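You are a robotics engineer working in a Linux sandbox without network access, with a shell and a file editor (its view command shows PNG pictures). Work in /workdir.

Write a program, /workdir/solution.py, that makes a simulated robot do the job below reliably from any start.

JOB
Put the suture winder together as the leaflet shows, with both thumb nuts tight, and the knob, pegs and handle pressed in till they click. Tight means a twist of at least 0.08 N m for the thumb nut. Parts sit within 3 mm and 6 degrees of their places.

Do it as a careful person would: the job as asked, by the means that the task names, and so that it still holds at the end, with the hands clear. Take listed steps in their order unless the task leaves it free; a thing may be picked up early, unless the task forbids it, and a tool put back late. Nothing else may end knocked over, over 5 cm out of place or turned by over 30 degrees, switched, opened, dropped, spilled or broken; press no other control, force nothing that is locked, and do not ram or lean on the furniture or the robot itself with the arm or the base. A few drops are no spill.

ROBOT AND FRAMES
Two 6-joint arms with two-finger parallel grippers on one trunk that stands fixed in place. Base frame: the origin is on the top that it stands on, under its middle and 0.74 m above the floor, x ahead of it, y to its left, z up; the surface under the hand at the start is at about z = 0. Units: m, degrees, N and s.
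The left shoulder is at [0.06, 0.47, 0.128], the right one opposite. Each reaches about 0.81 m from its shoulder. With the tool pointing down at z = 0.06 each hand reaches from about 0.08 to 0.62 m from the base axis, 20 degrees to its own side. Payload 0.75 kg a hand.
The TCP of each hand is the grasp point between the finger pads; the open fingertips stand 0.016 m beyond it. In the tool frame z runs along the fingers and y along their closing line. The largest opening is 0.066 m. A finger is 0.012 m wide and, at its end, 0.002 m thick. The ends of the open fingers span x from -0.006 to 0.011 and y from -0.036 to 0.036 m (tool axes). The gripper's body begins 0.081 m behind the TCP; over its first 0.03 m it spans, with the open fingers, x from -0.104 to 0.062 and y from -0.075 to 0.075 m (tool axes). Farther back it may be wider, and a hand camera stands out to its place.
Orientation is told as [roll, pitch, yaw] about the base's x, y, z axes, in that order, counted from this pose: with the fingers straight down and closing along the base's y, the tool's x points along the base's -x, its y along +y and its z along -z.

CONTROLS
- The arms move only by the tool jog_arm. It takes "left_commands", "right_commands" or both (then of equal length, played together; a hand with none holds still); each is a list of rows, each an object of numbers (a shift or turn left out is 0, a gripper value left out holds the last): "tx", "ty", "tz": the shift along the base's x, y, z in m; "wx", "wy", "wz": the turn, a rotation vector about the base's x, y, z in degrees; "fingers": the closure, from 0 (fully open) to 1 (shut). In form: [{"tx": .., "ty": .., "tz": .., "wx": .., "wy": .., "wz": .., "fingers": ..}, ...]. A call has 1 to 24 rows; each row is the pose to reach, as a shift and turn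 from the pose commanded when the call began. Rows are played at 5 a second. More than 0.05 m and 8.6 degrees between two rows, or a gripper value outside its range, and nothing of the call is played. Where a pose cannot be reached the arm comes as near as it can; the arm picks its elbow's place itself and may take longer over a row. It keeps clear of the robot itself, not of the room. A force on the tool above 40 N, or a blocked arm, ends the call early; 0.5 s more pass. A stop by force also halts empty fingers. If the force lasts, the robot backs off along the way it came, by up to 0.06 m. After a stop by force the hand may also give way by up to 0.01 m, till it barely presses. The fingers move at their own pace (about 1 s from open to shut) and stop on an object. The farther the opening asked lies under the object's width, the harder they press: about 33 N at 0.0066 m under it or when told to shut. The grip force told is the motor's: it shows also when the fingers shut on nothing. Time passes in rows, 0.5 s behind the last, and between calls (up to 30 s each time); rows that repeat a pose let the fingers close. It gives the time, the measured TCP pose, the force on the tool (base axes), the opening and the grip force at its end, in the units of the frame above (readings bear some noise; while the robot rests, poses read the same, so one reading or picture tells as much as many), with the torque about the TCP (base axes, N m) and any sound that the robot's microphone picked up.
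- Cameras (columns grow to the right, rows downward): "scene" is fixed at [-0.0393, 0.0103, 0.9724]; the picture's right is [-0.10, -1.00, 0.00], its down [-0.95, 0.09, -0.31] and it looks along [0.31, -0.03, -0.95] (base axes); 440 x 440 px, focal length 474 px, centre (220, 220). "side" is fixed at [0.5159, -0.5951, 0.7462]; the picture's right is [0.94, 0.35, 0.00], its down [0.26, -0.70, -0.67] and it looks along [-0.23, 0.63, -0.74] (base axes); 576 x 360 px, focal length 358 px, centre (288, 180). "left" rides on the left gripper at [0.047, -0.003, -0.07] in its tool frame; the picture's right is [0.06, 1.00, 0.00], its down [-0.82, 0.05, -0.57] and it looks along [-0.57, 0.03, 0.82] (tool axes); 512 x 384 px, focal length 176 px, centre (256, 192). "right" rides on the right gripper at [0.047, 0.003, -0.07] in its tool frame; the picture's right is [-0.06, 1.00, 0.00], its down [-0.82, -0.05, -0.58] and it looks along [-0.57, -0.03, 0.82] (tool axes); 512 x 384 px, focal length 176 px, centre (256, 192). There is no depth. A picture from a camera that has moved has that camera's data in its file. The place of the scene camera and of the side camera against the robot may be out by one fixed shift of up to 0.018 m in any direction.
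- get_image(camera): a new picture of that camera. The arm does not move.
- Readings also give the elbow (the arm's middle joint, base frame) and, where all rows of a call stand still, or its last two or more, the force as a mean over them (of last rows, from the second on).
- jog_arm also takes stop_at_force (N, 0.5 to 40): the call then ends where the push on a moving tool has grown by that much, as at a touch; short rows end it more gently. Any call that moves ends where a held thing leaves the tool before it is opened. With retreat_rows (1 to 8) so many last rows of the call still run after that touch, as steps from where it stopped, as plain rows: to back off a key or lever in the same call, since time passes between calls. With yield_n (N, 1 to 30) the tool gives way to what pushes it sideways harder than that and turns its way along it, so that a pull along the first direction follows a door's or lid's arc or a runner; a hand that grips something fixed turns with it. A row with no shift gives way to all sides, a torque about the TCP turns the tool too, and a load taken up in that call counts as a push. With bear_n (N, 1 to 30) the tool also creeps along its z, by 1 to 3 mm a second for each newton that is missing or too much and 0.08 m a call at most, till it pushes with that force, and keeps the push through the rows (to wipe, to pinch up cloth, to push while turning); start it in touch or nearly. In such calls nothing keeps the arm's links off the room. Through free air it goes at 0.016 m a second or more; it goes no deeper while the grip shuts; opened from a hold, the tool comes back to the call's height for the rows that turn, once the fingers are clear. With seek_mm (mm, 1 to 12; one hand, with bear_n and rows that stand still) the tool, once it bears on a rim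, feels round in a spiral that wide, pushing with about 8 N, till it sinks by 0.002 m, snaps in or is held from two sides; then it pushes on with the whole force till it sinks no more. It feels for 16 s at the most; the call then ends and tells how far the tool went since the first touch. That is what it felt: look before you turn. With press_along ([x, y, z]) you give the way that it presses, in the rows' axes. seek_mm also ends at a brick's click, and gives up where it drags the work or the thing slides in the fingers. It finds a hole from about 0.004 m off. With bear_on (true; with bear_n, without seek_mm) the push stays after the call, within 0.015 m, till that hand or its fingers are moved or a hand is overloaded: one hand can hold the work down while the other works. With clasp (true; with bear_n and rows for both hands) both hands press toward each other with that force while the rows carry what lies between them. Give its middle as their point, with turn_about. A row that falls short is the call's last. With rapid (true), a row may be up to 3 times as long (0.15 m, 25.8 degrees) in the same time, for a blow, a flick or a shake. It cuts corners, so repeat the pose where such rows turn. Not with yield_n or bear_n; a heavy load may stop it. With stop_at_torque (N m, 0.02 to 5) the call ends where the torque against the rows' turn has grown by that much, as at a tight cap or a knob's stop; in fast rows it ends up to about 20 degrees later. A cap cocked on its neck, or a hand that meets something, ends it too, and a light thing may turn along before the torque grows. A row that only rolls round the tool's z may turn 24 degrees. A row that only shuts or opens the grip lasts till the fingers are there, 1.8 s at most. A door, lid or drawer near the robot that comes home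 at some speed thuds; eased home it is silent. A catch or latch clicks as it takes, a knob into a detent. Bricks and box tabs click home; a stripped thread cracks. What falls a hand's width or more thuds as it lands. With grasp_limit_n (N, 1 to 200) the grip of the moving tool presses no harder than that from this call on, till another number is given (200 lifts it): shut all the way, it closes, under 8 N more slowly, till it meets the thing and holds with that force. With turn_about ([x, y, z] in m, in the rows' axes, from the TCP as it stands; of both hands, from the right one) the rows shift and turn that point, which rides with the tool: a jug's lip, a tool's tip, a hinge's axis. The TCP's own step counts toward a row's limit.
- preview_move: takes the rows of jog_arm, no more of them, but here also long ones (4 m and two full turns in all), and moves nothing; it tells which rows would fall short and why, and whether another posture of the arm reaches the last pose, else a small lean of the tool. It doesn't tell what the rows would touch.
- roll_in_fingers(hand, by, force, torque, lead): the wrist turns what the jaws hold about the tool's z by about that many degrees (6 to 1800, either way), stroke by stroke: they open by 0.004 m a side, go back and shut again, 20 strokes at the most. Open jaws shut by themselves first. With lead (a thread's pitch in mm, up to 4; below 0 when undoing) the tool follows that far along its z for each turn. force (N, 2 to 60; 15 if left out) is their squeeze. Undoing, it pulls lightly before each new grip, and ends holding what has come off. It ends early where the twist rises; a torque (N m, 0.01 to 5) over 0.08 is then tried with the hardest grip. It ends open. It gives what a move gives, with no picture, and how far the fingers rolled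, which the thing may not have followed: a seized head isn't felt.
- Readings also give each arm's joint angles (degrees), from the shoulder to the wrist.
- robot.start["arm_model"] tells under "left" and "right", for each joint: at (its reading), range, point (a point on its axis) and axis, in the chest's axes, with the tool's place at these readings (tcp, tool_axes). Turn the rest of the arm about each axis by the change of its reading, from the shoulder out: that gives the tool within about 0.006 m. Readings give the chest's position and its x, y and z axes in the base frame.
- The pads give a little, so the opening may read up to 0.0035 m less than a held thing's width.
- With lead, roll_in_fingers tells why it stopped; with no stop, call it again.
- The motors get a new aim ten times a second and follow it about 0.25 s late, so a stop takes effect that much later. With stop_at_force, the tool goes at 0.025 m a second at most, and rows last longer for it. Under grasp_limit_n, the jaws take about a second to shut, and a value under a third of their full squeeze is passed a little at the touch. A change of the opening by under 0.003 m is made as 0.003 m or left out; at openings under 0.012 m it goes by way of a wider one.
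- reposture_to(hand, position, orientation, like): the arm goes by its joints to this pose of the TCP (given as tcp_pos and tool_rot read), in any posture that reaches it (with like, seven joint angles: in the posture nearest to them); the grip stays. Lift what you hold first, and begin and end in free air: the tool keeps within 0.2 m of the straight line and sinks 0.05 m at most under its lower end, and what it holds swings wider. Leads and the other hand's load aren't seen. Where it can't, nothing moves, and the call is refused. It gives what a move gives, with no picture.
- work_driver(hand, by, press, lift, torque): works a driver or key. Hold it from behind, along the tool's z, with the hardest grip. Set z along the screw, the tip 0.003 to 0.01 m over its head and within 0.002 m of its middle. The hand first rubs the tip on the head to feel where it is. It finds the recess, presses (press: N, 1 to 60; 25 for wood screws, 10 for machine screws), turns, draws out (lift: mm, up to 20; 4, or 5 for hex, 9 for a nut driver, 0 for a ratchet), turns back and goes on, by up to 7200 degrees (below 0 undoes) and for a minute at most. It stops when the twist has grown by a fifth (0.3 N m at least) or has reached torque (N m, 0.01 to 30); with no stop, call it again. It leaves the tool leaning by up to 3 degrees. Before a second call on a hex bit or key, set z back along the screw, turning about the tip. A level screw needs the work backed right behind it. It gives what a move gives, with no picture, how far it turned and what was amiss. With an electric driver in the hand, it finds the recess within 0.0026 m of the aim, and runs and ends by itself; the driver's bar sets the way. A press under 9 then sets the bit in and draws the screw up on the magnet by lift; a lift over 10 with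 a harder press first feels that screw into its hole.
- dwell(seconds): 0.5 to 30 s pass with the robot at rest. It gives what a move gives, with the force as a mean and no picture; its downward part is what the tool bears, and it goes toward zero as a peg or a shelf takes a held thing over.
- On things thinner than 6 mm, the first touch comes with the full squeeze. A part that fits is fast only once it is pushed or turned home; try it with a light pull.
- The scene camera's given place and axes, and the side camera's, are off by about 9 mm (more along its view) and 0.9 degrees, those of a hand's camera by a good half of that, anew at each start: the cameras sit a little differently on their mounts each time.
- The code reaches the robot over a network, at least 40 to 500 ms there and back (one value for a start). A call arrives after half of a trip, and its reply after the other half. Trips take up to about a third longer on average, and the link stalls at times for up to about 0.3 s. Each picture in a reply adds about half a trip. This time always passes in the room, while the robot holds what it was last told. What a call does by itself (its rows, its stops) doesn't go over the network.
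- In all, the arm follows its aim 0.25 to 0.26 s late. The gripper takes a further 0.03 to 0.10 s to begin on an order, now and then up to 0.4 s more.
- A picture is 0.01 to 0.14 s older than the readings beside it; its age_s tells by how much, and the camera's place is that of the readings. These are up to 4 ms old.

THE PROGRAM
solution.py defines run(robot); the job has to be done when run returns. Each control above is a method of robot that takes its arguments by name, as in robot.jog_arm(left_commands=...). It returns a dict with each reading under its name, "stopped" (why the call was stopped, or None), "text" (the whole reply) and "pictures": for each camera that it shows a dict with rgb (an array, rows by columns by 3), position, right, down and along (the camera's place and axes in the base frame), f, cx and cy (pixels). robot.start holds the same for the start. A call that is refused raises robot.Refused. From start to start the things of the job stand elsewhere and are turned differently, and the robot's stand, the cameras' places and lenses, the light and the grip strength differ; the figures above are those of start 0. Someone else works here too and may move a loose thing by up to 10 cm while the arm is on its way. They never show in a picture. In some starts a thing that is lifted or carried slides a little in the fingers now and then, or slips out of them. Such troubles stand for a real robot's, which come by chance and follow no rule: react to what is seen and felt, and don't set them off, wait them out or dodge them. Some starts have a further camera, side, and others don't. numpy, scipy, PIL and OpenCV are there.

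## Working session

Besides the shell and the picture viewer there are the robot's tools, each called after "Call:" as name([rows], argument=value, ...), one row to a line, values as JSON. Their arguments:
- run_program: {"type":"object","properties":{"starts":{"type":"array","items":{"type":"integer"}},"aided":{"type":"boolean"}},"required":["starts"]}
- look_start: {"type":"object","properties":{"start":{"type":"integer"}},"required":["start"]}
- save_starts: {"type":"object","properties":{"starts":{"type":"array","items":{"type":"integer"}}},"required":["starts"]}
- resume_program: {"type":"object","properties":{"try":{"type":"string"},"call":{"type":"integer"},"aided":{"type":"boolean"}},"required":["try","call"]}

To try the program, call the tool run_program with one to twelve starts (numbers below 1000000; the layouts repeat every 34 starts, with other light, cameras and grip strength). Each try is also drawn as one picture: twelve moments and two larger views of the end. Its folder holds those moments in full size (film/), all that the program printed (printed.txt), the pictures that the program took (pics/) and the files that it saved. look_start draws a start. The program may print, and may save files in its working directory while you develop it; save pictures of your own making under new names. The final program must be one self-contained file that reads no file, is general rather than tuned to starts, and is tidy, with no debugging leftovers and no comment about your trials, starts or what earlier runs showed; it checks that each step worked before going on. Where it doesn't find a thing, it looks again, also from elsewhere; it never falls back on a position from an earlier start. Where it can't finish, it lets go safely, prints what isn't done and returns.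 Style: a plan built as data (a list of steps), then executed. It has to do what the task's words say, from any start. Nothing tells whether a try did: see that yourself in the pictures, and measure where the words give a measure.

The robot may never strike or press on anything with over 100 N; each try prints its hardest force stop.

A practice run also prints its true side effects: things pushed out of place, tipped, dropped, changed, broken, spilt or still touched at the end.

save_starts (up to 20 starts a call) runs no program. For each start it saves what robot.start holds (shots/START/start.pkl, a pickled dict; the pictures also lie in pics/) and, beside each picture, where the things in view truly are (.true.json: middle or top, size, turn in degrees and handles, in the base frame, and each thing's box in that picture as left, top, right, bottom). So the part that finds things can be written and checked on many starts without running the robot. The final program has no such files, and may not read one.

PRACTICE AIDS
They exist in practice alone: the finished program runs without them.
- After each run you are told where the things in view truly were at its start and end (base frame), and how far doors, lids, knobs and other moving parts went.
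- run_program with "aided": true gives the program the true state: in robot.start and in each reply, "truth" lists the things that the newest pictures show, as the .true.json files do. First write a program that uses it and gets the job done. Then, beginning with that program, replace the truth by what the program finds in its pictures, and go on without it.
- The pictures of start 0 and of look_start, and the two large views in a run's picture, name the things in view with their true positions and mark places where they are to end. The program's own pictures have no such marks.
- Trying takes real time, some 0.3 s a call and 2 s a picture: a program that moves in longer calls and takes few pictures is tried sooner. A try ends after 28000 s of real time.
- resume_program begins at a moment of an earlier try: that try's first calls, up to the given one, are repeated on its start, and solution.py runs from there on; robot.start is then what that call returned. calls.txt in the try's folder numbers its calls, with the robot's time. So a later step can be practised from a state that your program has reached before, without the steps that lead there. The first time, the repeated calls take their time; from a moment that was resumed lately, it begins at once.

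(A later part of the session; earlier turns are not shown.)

```bash
cd /workdir; cat src/f_belief.py src/g_arm.py
```

```text
# ---------------------------------------------------------------- where everything is believed to be

class Belief:
    """A Kalman filter over the arms' joint errors, the cameras' mounts and the things' poses."""

    def __init__(self):
        self.unknowns, self.covariance = [], np.zeros((0, 0))

    def add(self, unknown, covariance):
        unknown.slot = slice(len(self.covariance), len(self.covariance) + 6)
        self.unknowns.append(unknown)
        self.covariance = np.pad(self.covariance, (0, 6))
        self.reset(unknown, covariance)

    def reset(self, unknown, covariance, kept=0.0):
        """Scales down what is known of one unknown and adds new doubt."""
        self.covariance[unknown.slot] *= kept
        self.covariance[:, unknown.slot] *= kept
        self.covariance[unknown.slot, unknown.slot] += covariance

    def sensitivity(self, node, viewer):
        """Change of a node's pose in the viewer's axes with every unknown."""
        origin = node.frame()[:3, 3]
        return both(viewer.frame()[:3, :3].T) @ (node.motion(origin) - viewer.motion(origin))

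    def doubt(self, node, viewer):
        slopes = self.sensitivity(node, viewer)
        return slopes @ self.covariance @ slopes.T

    def update(self, node, viewer, found, noise=spread_of(0.1, 0.05)):
        slopes = self.sensitivity(node, viewer)
        shared = self.covariance @ slopes.T
        gain = shared @ np.linalg.inv(np.eye(6) + found.information @ (slopes @ shared + noise))
        self.covariance -= gain @ found.information @ shared.T
        self.covariance = (self.covariance + self.covariance.T) / 2
        step = gain @ found.pull
        for unknown in self.unknowns:
            unknown.correct(step[unknown.slot])


class JointErrors:
    def __init__(self, belief, covariance):
        self.angles = np.zeros(6)
        belief.add(self, covariance)

    def correct(self, step):
        self.angles += step


class Node:
    """A pose relative to a parent: another node, an arm's tool, or None for the robot's base frame."""

    def __init__(self, belief, parent, local, covariance):
        self.belief, self.parent, self.local = belief, parent, local
        belief.add(self, covariance)

    def parent_frame(self):
        return self.parent.frame() if self.parent else np.eye(4)

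    def frame(self):
        return self.parent_frame() @ self.local

    def correct(self, step):
        self.local = nudged(self.local, step)

    def motion(self, point):
        """Shift of a point that rides with this node, and the node's turn, for each unknown."""
        out = self.parent.motion(point) if self.parent else np.zeros((6, len(self.belief.covariance)))
        out[:, self.slot] += self.own_motion(point, self.parent_frame())
        return out

    def own_motion(self, point, parent_frame):
        lever = np.eye(6)
        lever[:3, 3:] = -crossing(point - (parent_frame @ self.local)[:3, 3])
        return lever @ both(parent_frame[:3, :3])


class Thing(Node):
    def __init__(self, belief, name, kind):
        super().__init__(belief, None, np.eye(4), np.zeros((6, 6)))
        self.name, self.kind, self.known, self.looks = name, kind, False, 0

    @property
    def shape(self):
        return SHAPES[self.kind]

    def middle(self):
        return carry(self.frame(), self.shape.middle)

    def put(self, parent, frame, covariance):
        """Takes the thing to be at frame and to go with parent; the doubt is in the parent's axes."""
        self.parent, self.known = parent, True
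        self.local = inverse(self.parent_frame()) @ frame
        self.belief.reset(self, np.zeros((6, 6)))
        self.loosen(covariance)

    def loosen(self, covariance):
        """Adds doubt about the thing's middle and about its turn round that."""
        lever = np.eye(6)
        lever[:3, 3:] = crossing(self.local[:3, :3] @ self.shape.middle)
        self.belief.reset(self, lever @ covariance @ lever.T, kept=1.0)

    def points(self):
        return carry(self.frame(), self.shape.skin(0.008 if self.kind == "leaflet" else 0.003)[0])


# ---------------------------------------------------------------- moving an arm

ROW_KEYS = ("tx", "ty", "tz", "wx", "wy", "wz")
JOINT_ERRORS = np.diag(np.radians([1.0, 0.8, 0.8, 2.0, 2.0, 2.0]) ** 2)
JOINT_PLAY = np.diag(np.radians([0.05, 0.05, 0.07, 0.1, 0.1, 0.07]) ** 2)
MOUNT_ERRORS = spread_of((5, 4, 6), 0.35)
STIFFNESS = np.array([140.0, 550.0, 450.0, 50.0, 90.0, 12.0])


class Trouble(Exception):
    """A step didn't work out; the text says how."""


class Stopped(Trouble):
    """A move ended early."""


class Slipped(Trouble):
    """A hand lost what it held."""


def call(robot, control, **arguments):
    try:
        return getattr(robot, control)(**arguments)
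    except robot.Refused as refusal:
        raise Stopped(f"the robot refused {control} ({refusal})") from refusal


def read_pose(reply, hand):
    rotation = Rotation.from_euler("xyz", reply[hand + "_tool_rot"], degrees=True).as_matrix()
    return pose(reply[hand + "_tcp_pos"], rotation @ TOOL_DOWN)


def usual_lags(hand, joints):
    """How far each joint's aim must lead it to turn it backward and forward, against friction and weight."""
    points, _, tool = chain(hand, joints)
    reach = np.hypot(*(0.4 * points[2] + 0.35 * points[4] + 0.25 * tool[:3, 3] - SHOULDERS[hand])[:2])
    return np.radians([[-0.2, -0.9 - 5.2 * reach, -0.85, -0.2, -0.2, -0.25], [0.2, -0.3, 0.0, 0.2, 0.1, 0.25]])


class Arm:
    """One arm: what it reads, what it was told, and where its tool truly is."""

    def __init__(self, robot, hand, belief):
        self.robot, self.hand, self.belief = robot, hand, belief
        self.errors, self.play = JointErrors(belief, JOINT_ERRORS), JointErrors(belief, JOINT_PLAY)
        self.joints = self.aim = backward(hand, read_pose(robot.start, hand))
        self.opening = robot.start[hand + "_opening"]
        self.told_mount = inverse(read_pose(robot.start, hand)) @ Picture(robot.start["pictures"][hand]).told
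        self.camera = Node(belief, self, self.told_mount, MOUNT_ERRORS)
        self.fingers = Node(belief, self, np.eye(4), np.zeros((6, 6)))
        self.extra_lags = np.zeros((2, 6))
        self.gains = np.ones(3)
        self.partner, self.held, self.held_width, self.clicks = None, None, 0.0, 0
        self.reply, self.force = robot.start, np.zeros(3)

    def forget(self):
        self.belief.reset(self.errors, JOINT_ERRORS)
        self.belief.reset(self.camera, MOUNT_ERRORS)

    def posture(self):
        """The true joint angles."""
        return self.joints + self.errors.angles + self.play.angles

    def frame(self):
        return forward(self.hand, self.posture())

    def motion(self, point):
        out = np.zeros((6, len(self.belief.covariance)))
        out[:, self.errors.slot] = out[:, self.play.slot] = jacobian(self.hand, self.posture(), point)
        return out

    def balls(self, opening=None):
        """Balls, in tool axes, that cover the hand and what it holds."""
        balls = hand_balls(self.opening if opening is None else opening)
        if self.held:
            points = carry(self.held.local, self.held.shape.skin(0.008)[0])
            balls = np.vstack([balls, np.c_[points, np.full(len(points), 0.002)]])
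        return balls

    def moved_to(self, joints):
        kept = np.exp(-abs(joints - self.joints).sum() / (25 * DEG) - 0.05)
        self.play.angles *= kept
        self.belief.reset(self.play, (1 - kept ** 2) * JOINT_PLAY, kept)
        self.joints = joints

    def read(self, reply, aim):
        """Takes in a call's reply and what the call commanded."""
        self.moved_to(backward(self.hand, read_pose(reply, self.hand)))
        self.reply, self.opening, self.aim = reply, reply[self.hand + "_opening"], aim
        self.force = np.array(reply[self.hand + "_force"])
        self.clicks += any(word in str(reply.get("heard", "")) for word in ("snap", "click"))

    def check_hold(self, reply):
        if self.held and (self.opening < 0.4 * self.held_width or "left the tool" in str(reply["stopped"])):
            raise Slipped(f"the {self.release().name} slipped out of the {self.hand} hand")

    def release(self):
        thing, self.held = self.held, None
        thing.put(None, thing.frame(), spread_of(1.5, 2))
        return thing

    def lags(self):
        return usual_lags(self.hand, self.joints) + self.extra_lags

    def still(self):
        """The aim at which the arm neither sinks nor rises."""
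        return self.joints + self.lags().mean(0)

    def take_aim(self, aim):
        """Sets the command outright, by the joints."""
        tool = forward(self.hand, aim)
        angles = Rotation.from_matrix(tool[:3, :3] @ TOOL_DOWN).as_euler("xyz", degrees=True)
        self.read(call(self.robot, "reposture_to", hand=self.hand, position=tool[:3, 3].tolist(),
                       orientation=angles.tolist(), like=list(self.reply[self.hand + "_joint angles"])), aim)

    def settle(self, reply):
        """Stops and the robot's own routines shift the command by an unknown amount: sets one that holds still."""
        self.read(reply, self.aim)
        self.take_aim(self.still())

    def act(self, tool, **options):
        """Calls one of the robot's own routines."""
        reply = call(self.robot, tool, **options)
        for arm in (self, self.partner)[:1 + ("passed its limit" in str(reply["stopped"]))]:
            arm.settle(reply)
        self.check_hold(reply)
        return reply

    def rows(self, aims, opening=None):
        start = forward(self.hand, self.aim)
        rows = [dict(zip(ROW_KEYS, (difference(tool, start) / np.repeat([1, DEG], 3)).tolist()))
                for tool in forward(self.hand, aims)]
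        if opening is not None:
            for row in rows:
                row["fingers"] = float(np.clip(1 - opening / FULL_OPENING, 0, 1))
        return rows

    def paced(self, aims, pace):
        """Aims along the way through the given ones, with no more than `pace` metres of travel for each row."""
        way = np.vstack([self.aim, aims])
        fine = np.vstack([np.linspace(a, b, 12, endpoint=False) for a, b in zip(way, way[1:])] + [way[-1]])
        tools = forward(self.hand, fine)
        turns = Rotation.from_matrix(tools[1:, :3, :3] @ tools[:-1, :3, :3].swapaxes(1, 2)).magnitude()
        shifts = np.linalg.norm(np.diff(tools[:, :3, 3], axis=0), axis=1)
        swings = abs(np.diff(fine, axis=0) / [1, 1, 1, 1.3, 1.3, 1.3]).max(1)
        run = np.r_[0, np.cumsum(np.max([shifts / pace, turns / (7 * DEG), swings / (6 * DEG)], 0) + 1e-9)]
        marks = np.linspace(0, run[-1], int(np.ceil(run[-1])) + 1)[1:]
        return np.stack([np.interp(marks, run, column) for column in fine.T], -1)

    def jog(self, aims, opening=None, rows=18, **options):
        """Plays one row for each aim, up to `rows` in a call; gives the reason if it is stopped."""
        for batch in np.array_split(aims, int(np.ceil(len(aims) / rows))):
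            if stopped := jog_together({self: batch}, opening, **options):
                return stopped
        return None

    def aims_for(self, postures):
        """Aims that lead the joints through true postures, allowing for their lag."""
        joints = np.asarray(postures) - self.errors.angles - self.play.angles
        lag, aims = self.aim - self.joints, []
        for before, after in zip(np.vstack([self.joints, joints]), joints):
            low, high = usual_lags(self.hand, after) + self.extra_lags
            share = (abs(after - before) / (0.08 * DEG)).clip(0, 1) ** 2
            lag = lag + share * (np.where(after > before, high, low) - lag)
            aims.append(after + lag)
        return np.array(aims)

    def follow(self, postures, pace=0.04, opening=None, learn=True):
        """Moves through true postures in free air."""
        start = self.posture()
        way = np.vstack([start, postures])
        way = np.vstack([np.linspace(a, b, 2 + int(abs(b - a).max() / (3 * DEG)))[1:] for a, b in zip(way, way[1:])])
        aims = self.paced(self.aims_for(way), pace)
        if stopped := self.jog(np.vstack([aims, aims[-1]]), opening):
            raise Stopped(f"the {self.hand} arm {stopped}")
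        last_step = way[-1] - (way[-2] if len(way) > 1 else start)
        if learn:
            miss = (way[-1] - self.posture()).clip(-0.6 * DEG, 0.6 * DEG) * (abs(last_step) > 0.08 * DEG)
            self.extra_lags[(last_step > 0).astype(int), range(6)] += miss * [0.2, 0.6, 0.25, 0.1, 0.15, 0.1]
            self.extra_lags = self.extra_lags.clip(-1.5 * DEG, 1.5 * DEG)

    def line(self, goal, step=0.01):
        """True postures along the straight way from the tool's pose to goal."""
        start = self.frame()
        way = difference(goal, start)
        shares = np.linspace(0, 1, 2 + int(max(norm(way[:3]) / step, norm(way[3:]) / (3 * DEG))))[1:]
        postures = backward(self.hand, np.array([nudged(start, share * way) for share in shares]))
        if leeway(postures).min() < -8 * DEG or abs(np.diff(postures, axis=0, prepend=[self.posture()])).max() > 1:
            raise Trouble(f"the {self.hand} arm can't go straight there")
        return postures

    def slide(self, goal, pace=0.02, within=np.inf, **options):
        """Goes straight to a pose, and again if it ends further off than `within`."""
        for _ in range(3):
            self.follow(self.line(goal), pace, **options)
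            if norm(difference(goal, self.frame())[:3]) < within:
                return

    def roll(self, angle, step=20 * DEG, **options):
        """Turns the last joint alone; gives the reason if it is stopped."""
        shares = np.linspace(0, 1, 1 + int(np.ceil(abs(angle) / step + 1e-6)))[1:]
        aims = self.aim + np.outer(shares * angle, np.eye(6)[5])
        return self.jog(aims, rows=int(min(170 * DEG / step, 16)), **options)

    def set_fingers(self, opening, **options):
        self.jog(np.tile(self.still(), (2, 1)), opening, **options)

    def give(self, force, point):
        """How far the aims must lead the joints for the hand to push with a force at a point."""
        return jacobian(self.hand, self.posture(), point)[:3].T @ force / STIFFNESS

    def leaning(self, tool, way):
        """The aim for a true pose at which each joint is about to give in to a move along `way`."""
        here, ahead = backward(self.hand, shifted(tool, np.outer((0, 0.002), way)))
        low, high = self.lags()
        share = ((ahead - here) / (0.16 * DEG) + 0.5).clip(0, 1)
        return here - self.errors.angles - self.play.angles + low + share * (high - low)

    def eased(self):
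        """The aim with the push taken off."""
        return self.joints + (self.aim - self.joints).clip(*self.lags())


def jog_together(aims, opening=None, **options):
    """Plays rows for one arm or both, as many for each; gives the reason if it is stopped."""
    first = next(iter(aims))
    commands = {arm.hand + "_commands": arm.rows(way, opening) for arm, way in aims.items()}
    reply = call(first.robot, "jog_arm", **commands, **options)
    if reply["stopped"]:
        for arm in (first, first.partner):
            arm.settle(reply)
    for arm, way in aims.items():
        if not reply["stopped"]:
            arm.read(reply, way[-1])
        arm.check_hold(reply)
    return reply["stopped"]
```

```bash
cd /workdir; cat src/h_world.py src/h3_eyes.py
```

```text
# ---------------------------------------------------------------- looking

THINGS = {"base": "base", "leaflet": "leaflet", "rest": "rest", "block": "block", "reel": "reel", "axle": "axle",
          "knob": "knob", "roller": "roller", "winding wheel": "winding wheel", "crank wheel": "crank wheel",
          "first nut": "nut", "second nut": "nut", "handle": "handle", "first peg": "peg", "second peg": "peg"}
PARKED = {hand: backward(hand, at_mm(300, 440 * side, 330, TOOL_DOWN)) for hand, side in SIDES.items()}
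FIXTURES = Shape(lathe("mask", [(58, 0), (58, 25), (40, 70), (26, 90), (26, 900)])
                 + [solid for x, y, _ in SHOULDERS.values() for solid in
                    lathe("mask", [(105, 0), (105, 40), (80, 80), (70, 190)], (x / MM, y / MM, 0))
                    + box("mask", (x / MM - 200, x / MM), (y / MM - 70, y / MM + 70), (0, 80))])
LANDMARKS = ("base", "rest", "block")
ON_TABLE = spread_of((3, 3, 0.15), (0.05, 0.05, 3))


@dataclass(eq=False)
class Shot:
    """A hand camera's picture with the arm's state when it was taken."""
    arm: Arm
    picture: Picture
    joints: np.ndarray
    opening: float
    robot_parts: list

    def fresh(self):
        return self.joints is self.arm.joints

    def posture(self):
        return self.joints + self.arm.errors.angles + self.fresh() * self.arm.play.angles

    def frame(self):
        return forward(self.arm.hand, self.posture()) @ self.arm.camera.local

    def motion(self, point):
        arm, out = self.arm, np.zeros((6, len(self.arm.belief.covariance)))
        out[:, arm.errors.slot] = jacobian(arm.hand, self.posture(), point)
        out[:, arm.play.slot] = self.fresh() * out[:, arm.errors.slot]
        out[:, arm.camera.slot] = arm.camera.own_motion(point, forward(arm.hand, self.posture()))
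        return out

    def noise(self, thing):
        """What a fit may be off by; a thing's distance is only as good as the model's size."""
        noise = spread_of(0.1, 0.05) if self.fresh() else spread_of(0.7, 0.12)
        ray = carry(inverse(self.frame()), thing.middle()) * 0.2 * MM / thing.shape.radius
        return noise + np.pad(np.outer(ray, ray), (0, 3))


class World:
    def __init__(self, robot):
        self.robot, self.belief = robot, Belief()
        self.arms = {hand: Arm(robot, hand, self.belief) for hand in SIDES}
        self.things = {name: Thing(self.belief, name, kind) for name, kind in THINGS.items()}
        for arm, partner in itertools.permutations(self.arms.values()):
            arm.partner = partner

    def known(self):
        return [thing for thing in self.things.values() if thing.known]

    def bodies(self, shot, without=()):
        """Everything that is expected in a picture, in the camera's frame."""
        things = [(thing.shape, thing.frame()) for thing in self.known() if thing not in without]
        view = inverse(shot.frame())
        return ([(SHAPES["table"], view), (fingers_at(shot.opening), inverse(shot.arm.camera.local))]
                + [(shape, view @ frame) for shape, frame in shot.robot_parts + things])

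    def robot_parts(self, arm):
        """What an arm's camera may see of the robot, apart from its own fingers."""
        other = arm.partner
        balls = [np.c_[arm_balls(other.hand, other.posture(), BODY_BALLS[::3] + [0, 0, 0, 0.008])],
                 np.c_[arm_balls(arm.hand, arm.posture(), np.zeros((0, 4)))][:-3]]
        return [(Balls(np.vstack(balls)), np.eye(4)), (FIXTURES, np.eye(4)), (fingers_at(other.opening), other.frame())]

    def shoot(self, arm):
        picture = Picture(self.robot.get_image(camera=arm.hand)["pictures"][arm.hand])
        arm.moved_to(backward(arm.hand, picture.told @ inverse(arm.told_mount)))
        shot = Shot(arm, picture, arm.joints, arm.opening, self.robot_parts(arm))
        pixels = np.mgrid[8:picture.size[0]:12, 8:picture.size[1]:12].reshape(2, -1).T
        depth, paint = cast(self.bodies(shot), picture.rays(pixels))
        colours = picture.smooth[pixels[:, 1], pixels[:, 0]][(paint == PAINT["table"]) & (depth < 0.6)]
        colours = colours[(abs(hue(colours) - PAINT_MEAN[PAINT["table"]]) < [0.8, 0.17, 0.17]).all(1)]
        if len(colours) > 60:
            arm.gains = TABLE_COLOUR / np.median(colours[colours[:, 1] >= np.median(colours[:, 1])], axis=0)
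        picture.balance(arm.gains)
        return shot

    def outline_fit(self, shot, thing, guess=None):
        """Fits a thing's outline to the picture, near where it is believed to be or near a guess."""
        view = inverse(shot.frame())
        start, doubt = view @ thing.frame(), self.belief.doubt(thing, shot) + shot.noise(thing)
        if guess is not None:
            start, doubt = view @ guess, spread_of((4, 4, 10), 3)
        found = fit(shot.picture, thing.shape, start, doubt, self.bodies(shot, [thing]))
        found.pull += found.information @ difference(start, view @ thing.frame())
        return found

    def believe(self, shot, thing, found, least_share=0.5):
        if found.share >= least_share:
            self.belief.update(thing, shot, found, shot.noise(thing))
        return found.share >= least_share

    def measure(self, shot, thing):
        """Believes what a picture shows of a thing if its outline lies well on the edges."""
        return self.believe(shot, thing, self.outline_fit(shot, thing))

    def track(self, shot, thing, doubt, far_doubt=None):
        """Measures a thing that may have shifted by about `doubt` or, if that fits much better, by far more."""
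        thing.loosen(doubt)
        found = self.outline_fit(shot, thing)
        self.shares = round(found.share, 2)  # dev
        if found.points > 12 and found.share < 0.8:
            covariance = self.belief.covariance.copy()
            thing.loosen(15 * doubt if far_doubt is None else far_doubt)
            far = self.outline_fit(shot, thing)
            self.shares = (round(found.share, 2), round(far.share, 2))  # dev
            if far.share > max(found.share + 0.15, 0.55 if far_doubt is None else 0.7):
                log("   shifted", thing.name, self.shares, difference(far.frame, found.frame) / U6)
                return self.believe(shot, thing, far)
            self.belief.covariance = covariance
        return self.believe(shot, thing, found)

    def measure_fingers(self, shot):
        arm = shot.arm
        found = fit(shot.picture, fingers_at(shot.opening), inverse(arm.camera.local),
                    self.belief.doubt(arm.fingers, arm.camera), [])
        if found.share < 0.8:
            return False
        self.belief.update(arm.fingers, arm.camera, found)
        return True

    # ------------------------------------------------------------ getting about

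    def obstacles(self, arm, without=(), other_at=None):
        """What an arm must keep clear of; as long as the leaflet isn't found, that is all under its height."""
        points = [thing.points() for thing in self.known() if thing not in without and thing is not arm.held]
        if not self.things["leaflet"].known:
            roof = np.mgrid[-0.5:0.8:0.02, -0.7:0.7:0.02, 0.275:0.28].reshape(3, -1).T
            points.append(roof[norm_of(roof - SHOULDERS[arm.hand]) > 0.33])
        other = arm.partner
        middles, radii = arm_balls(other.hand, other.posture() if other_at is None else other_at, other.balls())
        small = radii < 0.011
        return Obstacles(np.vstack(points + [middles[small]]), np.c_[middles, radii + 0.012][~small])

    def route(self, arm, goal, obstacles, opening):
        """Postures that take the arm to goal with room to spare, if need be by way of higher ones."""
        start, balls = arm.posture(), arm.balls(opening)

        def gaps(postures):
            return obstacles.gaps(*arm_balls(arm.hand, postures, balls), far=0.03)

        ends, end_tips = gaps(np.array([start, goal])), forward(arm.hand, np.array([start, goal]))[:, :3, 3]

        def free(a, b):
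            way = np.linspace(a, b, 2 + int(abs((b - a) * [1, 1, 1, 0.5, 0.5, 0.3]).max() / (1.5 * DEG)))
            apart = cdist(forward(arm.hand, way)[:, :3, 3], end_tips)
            needed = np.minimum(0.022, (np.minimum(0.6 * ends, ends - 0.001) + 0.15 * apart).min(1))
            return all((gaps(way[::stride]) >= needed[::stride]).all() for stride in (6, 1))

        def exits(posture):
            """Ways up and away from a posture."""
            tool = forward(arm.hand, posture)
            firsts = backward(arm.hand, shifted(tool, 0.05 * np.array([0 * EZ, EZ, -tool[:3, 2]])))
            firsts = [posture] + [first for first in firsts[1:] if leeway(first) > 0 and free(posture, first)]
            for angle in (0, 8, 18, 32, 50):
                for first in firsts:
                    high = (first + np.array([0, -1, 0.15, 0, 0.3, 0]) * angle * DEG).clip(LOWEST, HIGHEST)
                    if angle == 0 or free(first, high):
                        yield [posture, first, high]
                        if angle:
                            break

        if free(start, goal):
            return [goal]
        pairs = sorted(itertools.product(exits(start), list(exits(goal))),
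                       key=lambda pair: abs(np.diff(pair[0] + pair[1][::-1], axis=0)).sum())
        for out, back in pairs:
            if free(out[-1], back[-1]):
                return out[1:] + back[::-1]
        chance = np.random.default_rng(0)
        for out, back in pairs * 4:
            between = ((out[-1] + back[-1]) / 2 + chance.normal(size=6) * 0.35).clip(LOWEST, HIGHEST)
            if free(out[-1], between) and free(between, back[-1]):
                return out[1:] + [between] + back[::-1]
        return None

    def travel(self, arm, goal, opening=None):
        """Takes the arm to a posture by a free way."""
        for attempt in range(3):
            widest = max(arm.opening, opening or 0)
            way = self.route(arm, goal, self.obstacles(arm), widest)
            if way is None:
                raise Trouble(f"there is no free way for the {arm.hand} arm")
            try:
                return arm.follow(way, (0.03 if arm.held else 0.045) / (1 + attempt), opening)
            except Stopped:
                if attempt == 2:
                    raise

    def park(self, arm):
        if abs(PARKED[arm.hand] - arm.posture()).max() > 5 * DEG:
            self.travel(arm, PARKED[arm.hand])

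    def bring(self, arm, goal, opening=None):
        """Takes an arm to a posture with the other one out of its way."""
        self.park(arm.partner)
        self.travel(arm, goal, opening)

    def viewpoint(self, arm, point, distance, facing=None, lean=0.0):
        """A free posture from which the hand's camera sees a point, looking along `facing` if it can."""
        turns = rz(np.radians(np.arange(0, 360, 20)))
        leans = np.radians([0, 15, 30, 45])
        rotations = (turns[:, None, None] @ ry(leans)[:, None] @ turns.swapaxes(1, 2)[:, None, None]
                     @ turns @ TOOL_DOWN)
        rotations, tilts = rotations.reshape(-1, 3, 3), np.tile(np.repeat(leans, len(turns)), len(turns))
        sight = arm.camera.local[:3, 3] + distance * unit([-0.2, 0, 1])
        postures = backward(arm.hand, pose(point - rotations @ sight, rotations))
        if facing is None:
            costs = 0.2 * abs(postures - arm.posture()).sum(1)
        else:
            costs = np.linalg.norm(rotations[:, :2, 0] + [np.cos(facing), np.sin(facing)], axis=1)
        costs = costs + 2 * abs(tilts - lean)
        usable = np.flatnonzero(leeway(postures) > 4 * DEG)
        obstacles = self.obstacles(arm, other_at=PARKED[arm.partner.hand])
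        order = usable[np.argsort(costs[usable])]
        for batch in np.array_split(order, len(order) // 12 + 1)[:20]:
            free = obstacles.gaps(*arm_balls(arm.hand, postures[batch], arm.balls(FULL_OPENING)), far=0.03) > 0.02 if len(batch) else []
            if np.any(free):
                return postures[batch[free][0]]
        return None


# ---------------------------------------------------------------- looking about

# Points on the left half of the table (x, y) and the way the camera faces there; the right arm mirrors them.
SWEEPS = (((0.52, 0.27, 0), (0.3, 0.27, 0), (0.08, 0.25, 0), (0.15, 0.02, -90), (0.42, 0.02, -90)),
          ((0.45, 0.42, 60), (0.3, 0.1, 180), (0.0, 0.2, -150), (-0.17, 0.3, -130), (-0.15, 0.1, -120)))
BASE_VIEWS = ((-90, 0), (0, 30), (170, 15), (60, 30))
SURVEY_RANGE, BASE_RANGE, CLOSE_RANGE = 0.42, 0.25, 0.16


class Eyes:
    def __init__(self, world):
        self.world, self.things, self.arms = world, world.things, list(world.arms.values())

    def view(self, arm, point, distance, facing=None, lean=15):
        """A list with the picture of a point from some distance; empty if the arm can't get there."""
        facing = None if facing is None else facing * SIDES[arm.hand] * DEG
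        posture = self.world.viewpoint(arm, point, distance, facing, lean * DEG)
        if posture is None:
            return []
        try:
            self.world.bring(arm, posture, FULL_OPENING)
        except Trouble as trouble:
            print(f"Skipping a view: {trouble}.")
            return []
        return [self.world.shoot(arm)]

    def sweep(self, spots):
        return [shot for arm in self.arms for x, y, facing in spots
                for shot in self.view(arm, np.array([x, y * SIDES[arm.hand], 0]), SURVEY_RANGE, facing, 0)]

    def close_view(self, point, distance=CLOSE_RANGE, **options):
        for arm in sorted(self.arms, key=lambda arm: norm(point - SHOULDERS[arm.hand])):
            if shots := self.view(arm, point, distance, **options):
                return shots
        return []

    def search(self, shots, names):
        """Looks for things in some pictures; gives the names of those that aren't there."""
        finder = Finder(self.world, shots, [self.things[name] for name in names])
        return [name for name in names if not finder.find(self.things[name])]

    def look_round(self):
        """Finds the base, calibrates both arms on it, and finds everything else."""
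        world, base = self.world, self.things["base"]
        for arm in self.arms:
            tool = arm.frame()
            outward = (tool[:3, 3] - SHOULDERS[arm.hand]) * [1, 1, 0]
            high = SHOULDERS[arm.hand] + min(norm(outward), 0.38) * unit(outward) + 0.21 * EZ
            arm.take_aim(backward(arm.hand, pose(high, tool[:3, :3])))
        shots, sweeps = self.sweep(SWEEPS[0]), list(SWEEPS[1:])

        def insist(names):
            while (names := self.search(shots, names)) and sweeps:
                shots.extend(self.sweep(sweeps.pop()))
            return names

        if insist(["base"]):
            raise Trouble("the base is nowhere to be seen")
        Finder(world, shots, [base]).calibrate()
        insist(["leaflet"])
        shots += [shot for arm in self.arms for facing, lean in BASE_VIEWS
                  for shot in self.view(arm, base.middle(), BASE_RANGE, facing, lean)]
        if len(Finder(world, shots, [base]).calibrate()) < len(self.arms):
            raise Trouble("the hand cameras can't make out the base")
        for name in insist([name for name in THINGS if name != "base"]):
            print(f"The {name} hasn't been seen yet.")

    def glance(self, arm):
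        """Takes a picture and checks the calibration on the landmarks in it; gives those that are in place too."""
        shot = self.world.shoot(arm)
        landmarks = [self.things[name] for name in LANDMARKS if self.things[name].known]
        return shot, [thing for thing in landmarks if self.world.track(shot, thing, 0 * ON_TABLE, ON_TABLE)]

    def moved(self, shot):
        """Names of the large things that fill a good part of a picture and don't lie on its edges."""
        names = []
        for thing in (self.things[name] for name in (*LANDMARKS, "leaflet") if self.things[name].known):
            found = self.world.outline_fit(shot, thing)
            if found.points > 80 and found.share < 0.3:
                names.append(thing.name)
        return names

    def find_holes(self, wheel):
        """Looks from two sides how a wheel on its stud is turned."""
        shots = [shot for facing in (-90, 30) for shot in self.close_view(wheel.middle(), facing=facing, lean=0)]
        if any("base" in self.moved(shot) for shot in shots):
            self.locate(self.things["base"])
        elif shots:
            finder = Finder(self.world, shots, [wheel])
            frame = nearest_turn(wheel.kind, finder.keyed(wheel, wheel.frame(), finder.scans), wheel.frame())
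            log("   holes", difference(frame, wheel.frame())[5] / DEG)
            wheel.put(wheel.parent, frame, spread_of(0.3, (0.2, 0.2, 4)))
            finder.refine(wheel, finder.scans)

    def look_at(self, thing):
        """A close picture of where a thing is believed to be, from another side each time."""
        facing, thing.looks = 110 * thing.looks if thing.looks else None, thing.looks + 1
        shots = self.close_view(thing.middle().clip(None, [1, 1, 0.07]), max(CLOSE_RANGE, 1.5 * thing.shape.radius),
                                facing=facing)
        for shot in shots:
            if names := self.moved(shot):
                self.search(shots, names)
        return shots

    def locate(self, thing, places=()):
        """Makes sure where a thing is: looks closely where it was, then round that spot, then all over."""
        def round_spot(distance, lean):
            spot = thing.middle() * [1, 1, 0]
            return [shot for facing in (-90, 90) * thing.known
                    for shot in self.close_view(spot, distance, facing=facing, lean=lean)]

        wider = [functools.partial(round_spot, 0.25, 15), functools.partial(round_spot, 0.36, 0)]
        wider += [functools.partial(self.sweep, spots) for spots in SWEEPS]
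        hosts, shots = [self.things[NESTS[thing.kind][0]]] if thing.kind in NESTS else [], []
        for _ in range(4):
            if thing.known:
                aimed, close = thing.middle(), self.look_at(thing)
                shots += close
                if close and Finder(self.world, close, [thing]).find(thing, places):
                    if norm(thing.middle() - aimed) < 0.05:
                        return
                    continue
            while wider:
                shots += wider.pop(0)()
                self.search(shots, [host.name for host in hosts])
                if Finder(self.world, shots, [thing]).find(thing, places):
                    break
            else:
                break
        raise Trouble(f"the {thing.name} is nowhere to be seen")
```

```bash
cd /workdir; cat src/i_grip.py src/k_plan.py; sed -n 1,200p src/j_skill.py
```

```text
# ---------------------------------------------------------------- choosing how to hold a part

@dataclass(eq=False)
class Grip:
    """A part's pose in the tool's axes, and its width between the fingers."""
    hold: np.ndarray
    width: float


def grips(height, width, slants, depth=None, step=360):
    """Grips over a part's diameter, with its axis slanted against the fingers.

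    The middles of the fingertips stand at `height` on the axis, or beside it so that they reach `depth` past it.
    """
    found = []
    for slant in sorted({sign * slant * DEG for slant in slants for sign in (-1, 1)}):
        beside = 0 if depth is None else np.sign(slant) * (depth - 5 * np.cos(slant))
        hold = pose(FINGERTIP, ry(slant) @ TOOL_DOWN) @ at_mm(-beside, 0, -height)
        found += [Grip(hold @ spin, width * MM) for spin in spins(step)]
    return found


GRIPS = {
    "reel": [Grip(at_mm(3, 0, 43, rx(side * 90 * DEG)) @ at_mm(0, 0, -10.5), 21 * MM) for side in (-1, 1)],
    "axle": grips(61.5, 24, (40, 50, 60, 70), depth=3),
    "knob": grips(8.5, 24, (40, 50, 60, 70, 85), depth=4.5),
    "roller": grips(4, 24, (0, 15)) + grips(5.5, 24, (30, 45)),
    "winding wheel": grips(18, 26, (0, 15, 30), step=20),
    "crank wheel": grips(18, 26, (0, 15, 30), step=20),
    "nut": grips(4.5, 22, (0, 15, 30, 45)),
    "peg": grips(18, 7, (0, 15), depth=5) + grips(24, 7, (30, 45), depth=5) + grips(36, 7, (45, 55), depth=2.5),
    "handle": grips(26, 16, (45, 52, 60, 85), depth=5.5),
}
SCREWING = Grip(at_mm(0, 0, 18.5, TOOL_DOWN), 22 * MM)
TURNS = {kind: spins({"winding wheel": 180, "crank wheel": 360}.get(kind, 10)) for kind in GRIPS}


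def strain(postures, tools):
    """How awkward postures are: the tool far from upright, or joints near their limits."""
    near = np.exp(-np.minimum(postures - LOWEST, HIGHEST - postures).clip(0) / (10 * DEG)) @ [1, 1, 2, 1, 1, 0.5]
    return np.arccos(-tools[..., 2, 2].clip(-1, 1)) ** 2 + near + 0.1 * abs(postures[..., 3])


@dataclass(eq=False)
class Stance:
    """An arm's way to hold a part at a site; `away` leads from there to where the hand hovers."""
    arm: Arm
    grip: Grip
    tool: np.ndarray
    away: np.ndarray
    cost: float

    def hover(self):
        return backward(self.arm.hand, shifted(self.tool, self.away))


class Site:
    """Where a part is to be taken or left, with the obstacles for each arm that may do it.

    With no `away`, the hand comes along its fingers.
    """

    def __init__(self, kind, frame, obstacles, slack, away=None):
        self.kind, self.frame, self.obstacles, self.slack, self.away = kind, frame, obstacles, slack, away
        self.choices, self.best = functools.cache(self.choices), functools.cache(self.best)

    def raised(self, height):
        return Site(self.kind, shifted(self.frame, height * EZ), self.obstacles, self.slack, self.away)

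    def choices(self, arm, grip):
        """Tool poses, ways out, postures and costs for each turn round the part's axis, whatever is in the way."""
        tools = self.frame @ TURNS[self.kind] @ inverse(grip.hold)
        aways = np.broadcast_to(-0.045 * tools[:, :3, 2] if self.away is None else self.away, (len(tools), 3))
        postures = backward(arm.hand, shifted(tools[:, None], aways[:, None] * np.c_[[0, 0.3, 0.65, 1]]))
        usable = (leeway(postures).min(1) > 2 * DEG) & (abs(np.diff(postures, axis=1)).max((1, 2)) < 0.6)
        return tools, aways, postures, np.where(usable, strain(postures, tools[:, None]).mean(1), np.inf)

    def bound(self, arm, grip):
        return self.choices(arm, grip)[3].min()

    def best(self, arm, grip):
        tools, aways, postures, costs = self.choices(arm, grip)
        balls, obstacles = hand_balls(grip.width + 2 * self.slack), self.obstacles[arm]
        best = Stance(arm, grip, None, None, np.inf)
        for k in np.argsort(costs):
            if costs[k] + 0.1 >= best.cost:
                break
            middles, radii = arm_balls(arm.hand, postures[k], balls)
            fingers = radii < 0.011
            far = obstacles.gaps(middles[:, ~fingers], radii[~fingers]).min()
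            if far < 3 * MM:
                continue
            shut = carry(tools[k], hand_balls(grip.width)[fingers[:len(balls)], :3])
            near = obstacles.gaps(np.stack([shut, *middles[:2, fingers]]), radii[fingers]).min()
            cost = costs[k] + 1.5 * np.exp(-near / (2 * MM)) + 3 * np.exp(-far / (5 * MM))
            if near > 0.3 * MM and cost < best.cost:
                best = Stance(arm, grip, tools[k], aways[k], cost)
        return best


def best_carry(source, target, worst=np.inf):
    """The cost of the easiest way to carry a part from one site to another, and its two stances."""
    bounds = {choice: source.bound(*choice) + target.bound(*choice)
              for choice in itertools.product(target.obstacles, GRIPS[target.kind])}
    best = (np.inf, None, None)
    for choice in sorted(bounds, key=bounds.get):
        if bounds[choice] >= worst:
            break
        first = source.best(*choice)
        if first.cost + target.bound(*choice) < worst and first.cost + target.best(*choice).cost < worst:
            worst = first.cost + target.best(*choice).cost
            best = (worst, first, target.best(*choice))
    return best


# ---------------------------------------------------------------- the plan

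# The leaflet's steps in order: what is done, to which part, and how.
PLAN = (
    ("mount", "reel", {}),
    ("mount", "axle", {}),
    ("mount", "knob", {"clicks": True, "backed": "axle"}),
    ("mount", "roller", {}),
    ("mount", "winding wheel", {}),
    ("mount", "crank wheel", {}),
    ("mount", "first nut", {}),
    ("tighten", "first nut", {}),
    ("mount", "second nut", {}),
    ("tighten", "second nut", {}),
    ("mount", "handle", {"clicks": True}),
    ("mount", "first peg", {"clicks": True}),
    ("mount", "second peg", {"clicks": True}),
)


def let_go(fitter):
    """Sets down whatever is still held and takes both hands clear."""
    for arm in fitter.arms:
        try:
            if arm.held:
                fitter.put_down(arm.held)
            fitter.world.park(arm)
        except Trouble as trouble:
            print(f"The {arm.hand} hand isn't clear: {trouble}.")


def run(robot):
    fitter, to_do = Fitter(World(robot)), list(PLAN)
    try:
        fitter.eyes.look_round()
        while to_do:
            action, name, options = to_do[0]
            getattr(fitter, action)(name, **options)
            print(f"Done: {action} the {name}.")
            to_do.pop(0)
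    except Trouble as trouble:
        print(f"Giving up: {trouble}.")
        print("Not done: " + ", ".join(f"{action} the {name}" for action, name, _ in to_do) + ".")
    let_go(fitter)


# ---------------------------------------------------------------- taking and leaving parts

HOVER = 0.014
AT_REST = spread_of((1, 1, 0.3), (0.3, 0.3, 1.5))
IN_FINGERS = spread_of((0.7, 0.1, 0.7), (0.3, 2, 0.5))
REVERSIBLE = ("roller", "nut", "peg")


def nearest_turn(kind, frame, wanted):
    """Of the poses in which the part looks as at frame, the one that is turned least against `wanted`."""
    relative = frame[:3, :3].T @ wanted[:3, :3]
    angle = np.arctan2(relative[1, 0] - relative[0, 1], relative[0, 0] + relative[1, 1])
    step = 2 * np.pi / len(TURNS[kind]) if len(TURNS[kind]) < 3 else 1e-6
    return frame @ pose(rotation=rz(step * np.round(angle / step)))


class Hands:
    def __init__(self, world):
        self.world, self.things, self.arms, self.eyes = world, world.things, list(world.arms.values()), Eyes(world)

    def site(self, thing, frame, slack, away=None):
        obstacles = {arm: self.world.obstacles(arm, [thing], PARKED[arm.partner.hand]) for arm in self.arms}
        return Site(thing.kind, frame, obstacles, slack, away)

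    def glance(self, arm):
        """Takes a picture and checks how the part lies in the fingers; gives the landmarks seen in place too."""
        shot, landmarks = self.eyes.glance(arm)
        if arm.held:
            found = self.world.track(shot, arm.held, IN_FINGERS)
            log("   in hand", self.world.shares, difference(arm.held.local, self.planned) / U6, [t.name for t in landmarks])
        return shot, landmarks

    def reach(self, thing, stance, frame=None):
        """Brings the open fingers from where they hover to round a part, looking twice on the way."""
        arm, grip = stance.arm, stance.grip
        for share in (0.35, 0):
            shot, landmarks = self.glance(arm)
            found = self.world.track(shot, thing, AT_REST)
            log("   reach", self.world.shares, [t.name for t in landmarks])
            if not found and not (thing.kind == "peg" and thing.parent in landmarks) and not (frame and landmarks):
                raise Trouble(f"the {thing.name} isn't where it was seen")
            tool = nearest_turn(thing.kind, frame() if frame else thing.frame(), stance.tool @ grip.hold) @ inverse(grip.hold)
            arm.slide(shifted(tool, share * stance.away), 0.01, 0.002 if share == 0 else np.inf)

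    def close(self, thing, stance):
        arm = stance.arm
        arm.set_fingers(0)
        log("   closed", arm.opening / MM, arm.reply[arm.hand + "_finger_force"])
        if not -4 * MM < arm.opening - stance.grip.width < 1.5 * MM:
            raise Trouble(f"the fingers didn't shut squarely on the {thing.name}")

    def hold(self, thing, stance):
        """Shuts the fingers on a part, which goes with the hand from then on."""
        arm, grip = stance.arm, stance.grip
        self.close(thing, stance)
        local = inverse(arm.frame()) @ nearest_turn(thing.kind, thing.frame(), arm.frame() @ grip.hold)
        hold = shifted(grip.hold, (local[:3, 3] - grip.hold[:3, 3]) * [1, 0, 1])
        thing.put(arm, arm.frame() @ hold, spread_of((1, 0.3, 1), (1.5, 3, 1.5)))
        arm.held, arm.held_width = thing, grip.width
        self.planned = grip.hold  # dev

    def take(self, thing, stance):
        self.world.bring(stance.arm, stance.hover(), min(stance.grip.width + 14 * MM, FULL_OPENING))
        self.reach(thing, stance)
        self.hold(thing, stance)

    def pick_up(self, thing, stance):
        nest = thing.parent
        self.take(thing, stance)
        stance.arm.slide(shifted(stance.arm.frame(), 0.035 * EZ), 0.008)
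        if nest:
            nest.loosen(0.2 * ON_TABLE)
        self.glance(stance.arm)

    def stance_at(self, site, thing):
        """How the arm that holds a part can bring it to a site, as it now lies in the fingers."""
        arm = thing.parent
        if arm not in site.obstacles:
            return Stance(arm, None, None, None, np.inf)
        return site.best(arm, Grip(thing.local, arm.held_width))

    def tool_for(self, thing, frame):
        return nearest_turn(thing.kind, frame, thing.frame()) @ inverse(thing.local)

    def back_off(self, arm):
        """Opens the fingers a little and draws them back."""
        if arm.held:
            arm.release()
        arm.set_fingers(min(arm.opening + 9 * MM, FULL_OPENING))
        tool = arm.frame()
        ways = [shifted(tool, length * way) for length in (0.04, 0.025) for way in (-tool[:3, 2], EZ)]
        arm.slide(next((goal for goal in ways if leeway(backward(arm.hand, goal)) > 0), ways[-1]), 0.01)

    def perches(self, thing):
        """Sites on free parts of the table where a part can be left and taken anew."""
        points = np.vstack([other.points()[::7, :2] for other in self.world.known() if other is not thing])
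        rim = ConvexHull(np.vstack([points, [shoulder[:2] for shoulder in SHOULDERS.values()]])).equations
        spots = np.mgrid[0.1:0.6:0.015, -0.4:0.4:0.015].reshape(2, -1).T
        room = np.min([cKDTree(points).query(spots)[0], norm_of(spots) - 0.06,
                       -(spots @ rim[:, :2].T + rim[:, 2]).max(1) + 0.02], 0) - thing.shape.radius
        reach = np.max([norm_of(spots - shoulder[:2]) for shoulder in SHOULDERS.values()], 0)
        merit = np.where(room > 0.015, room.clip(0, 0.07) - 0.2 * reach, -np.inf)
        lies = resting(thing.kind)
        lies = shifted(lies, -carry(lies, thing.shape.middle) * [1, 1, 0])
        obstacles = self.site(thing, lies, 0).obstacles
        for _ in range(8):
            if np.isinf(merit.max()):
                return
            spot = spots[merit.argmax()]
            merit[norm_of(spots - spot) < 0.08] = -np.inf
            for spin in spins(30 if lies[2, 2] < 0.5 else 60 if thing.kind in KEY_HOLES else 360):
                yield Site(thing.kind, pose((*spot, 0)) @ spin @ lies, obstacles, 6 * MM, 0.04 * EZ)

    def put_down(self, thing, target=None):
        """Leaves the held part on the table, if need be so that it can be taken to a target from there."""
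        cost, stance, perches = np.inf, None, list(self.perches(thing))
        for gap in (0.0025, 0.006, 0.012):
            for perch in perches if stance is None else ():
                there = self.stance_at(perch.raised(gap), thing)
                if there.cost < cost:
                    total = there.cost + (min(best_carry(perch, target, cost - there.cost)[0], 50) if target else 0)
                    if total < cost:
                        cost, stance, frame, drop = total, there, perch.frame, gap - 0.0045
        log("   put down", cost)
        if stance is None:
            raise Trouble(f"there is no place to put the {thing.name} down")
        arm = stance.arm
        self.world.bring(arm, stance.hover())
        self.glance(arm)
        tool = self.tool_for(thing, frame)
        arm.slide(shifted(tool, (drop + 0.01) * EZ), 0.01)
        arm.slide(shifted(tool, drop * EZ), 0.004, learn=False)
        frame = nearest_turn(thing.kind, frame, thing.frame())
        self.back_off(arm)
        thing.put(None, frame, ON_TABLE)

    def first_stance(self, thing, target):
        """How to take a part for a target, and whether it must be left on the table and taken anew on the way."""
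        frames = [thing.frame()]
        if thing.kind in REVERSIBLE and frames[0][2, 2] < 0.5:
            frames.append(frames[0] @ pose(2 * thing.shape.middle, rx(np.pi)))
        best = (np.inf, None, False, None)
        for frame in frames:
            source = self.site(thing, frame, 7 * MM)
            cost, first, _ = best_carry(source, target)
            best = min(best, (cost, first, False, frame), key=lambda entry: entry[0])
            for perch in self.perches(thing) if best[0] > 3.5 else []:
                there, first, _ = best_carry(source, perch, best[0] - 2.5)
                if first:
                    cost = there + 2.5 + best_carry(perch, target, best[0] - 2.5 - there)[0]
                    best = min(best, (cost, first, True, frame), key=lambda entry: entry[0])
        cost, first, detour, frame = best
        log("   plan", cost, first and first.arm.hand, "detour" * detour)
        if first is None:
            raise Trouble(f"no hand can take the {thing.name} where it lies")
        if frame is not frames[0]:
            thing.put(thing.parent, frame, AT_REST)
        return first, detour

    def fetch(self, thing, target):
        """Takes a part and gives the stance in which it comes to the target."""
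        for _ in range(4):
            detour = False
            if not isinstance(thing.parent, Arm):
                first, detour = self.first_stance(thing, target)
                self.pick_up(thing, first)
            last = self.stance_at(target, thing)
            if last.cost < (3 if detour else 12):
                return last
            self.put_down(thing, target)
            self.eyes.locate(thing)
        raise Trouble(f"no hand can bring the {thing.name} to its place")


# ---------------------------------------------------------------- fitting parts

@dataclass(frozen=True, eq=False)
class Seat:
    """Where a part belongs, in the axes of the thing that takes it; its way there from the first touch; and how
    much of that way is left when it has slid as far as it goes without force."""
    host: str
    frame: np.ndarray
    stroke: np.ndarray
    left: float


def seat(host, place, stroke, left=0.0, rotation=np.eye(3)):
    return Seat(host, at_mm(*place, rotation), np.array(stroke) * MM, left * MM)


SEATS = {
    "reel": seat("base", (CHEEKS[0] - 10.5, CHEEKS[1], 60), (0, 0, -65), 1, ry(90 * DEG)),
    "axle": seat("base", (CHEEKS[0] - CHEEK_FACE + 53, *CHEEKS[1:]), (53, 0, 0), 0, ry(-90 * DEG)),
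    "knob": seat("base", (CHEEKS[0] + CHEEK_FACE + 0.9, *CHEEKS[1:]), (-15, 0, 0), 2.5, ry(90 * DEG)),
    "roller": seat("base", (*POST, 52), (0, 0, -26), 1),
    "winding wheel": seat("base", (*STUDS[0], 18), (0, 0, -39.7), 1),
    "crank wheel": seat("base", (*STUDS[1], 18), (0, 0, -39.7), 1),
    "first nut": seat("base", (*STUDS[0], 46.7), (0, 0, -11), 6),
```

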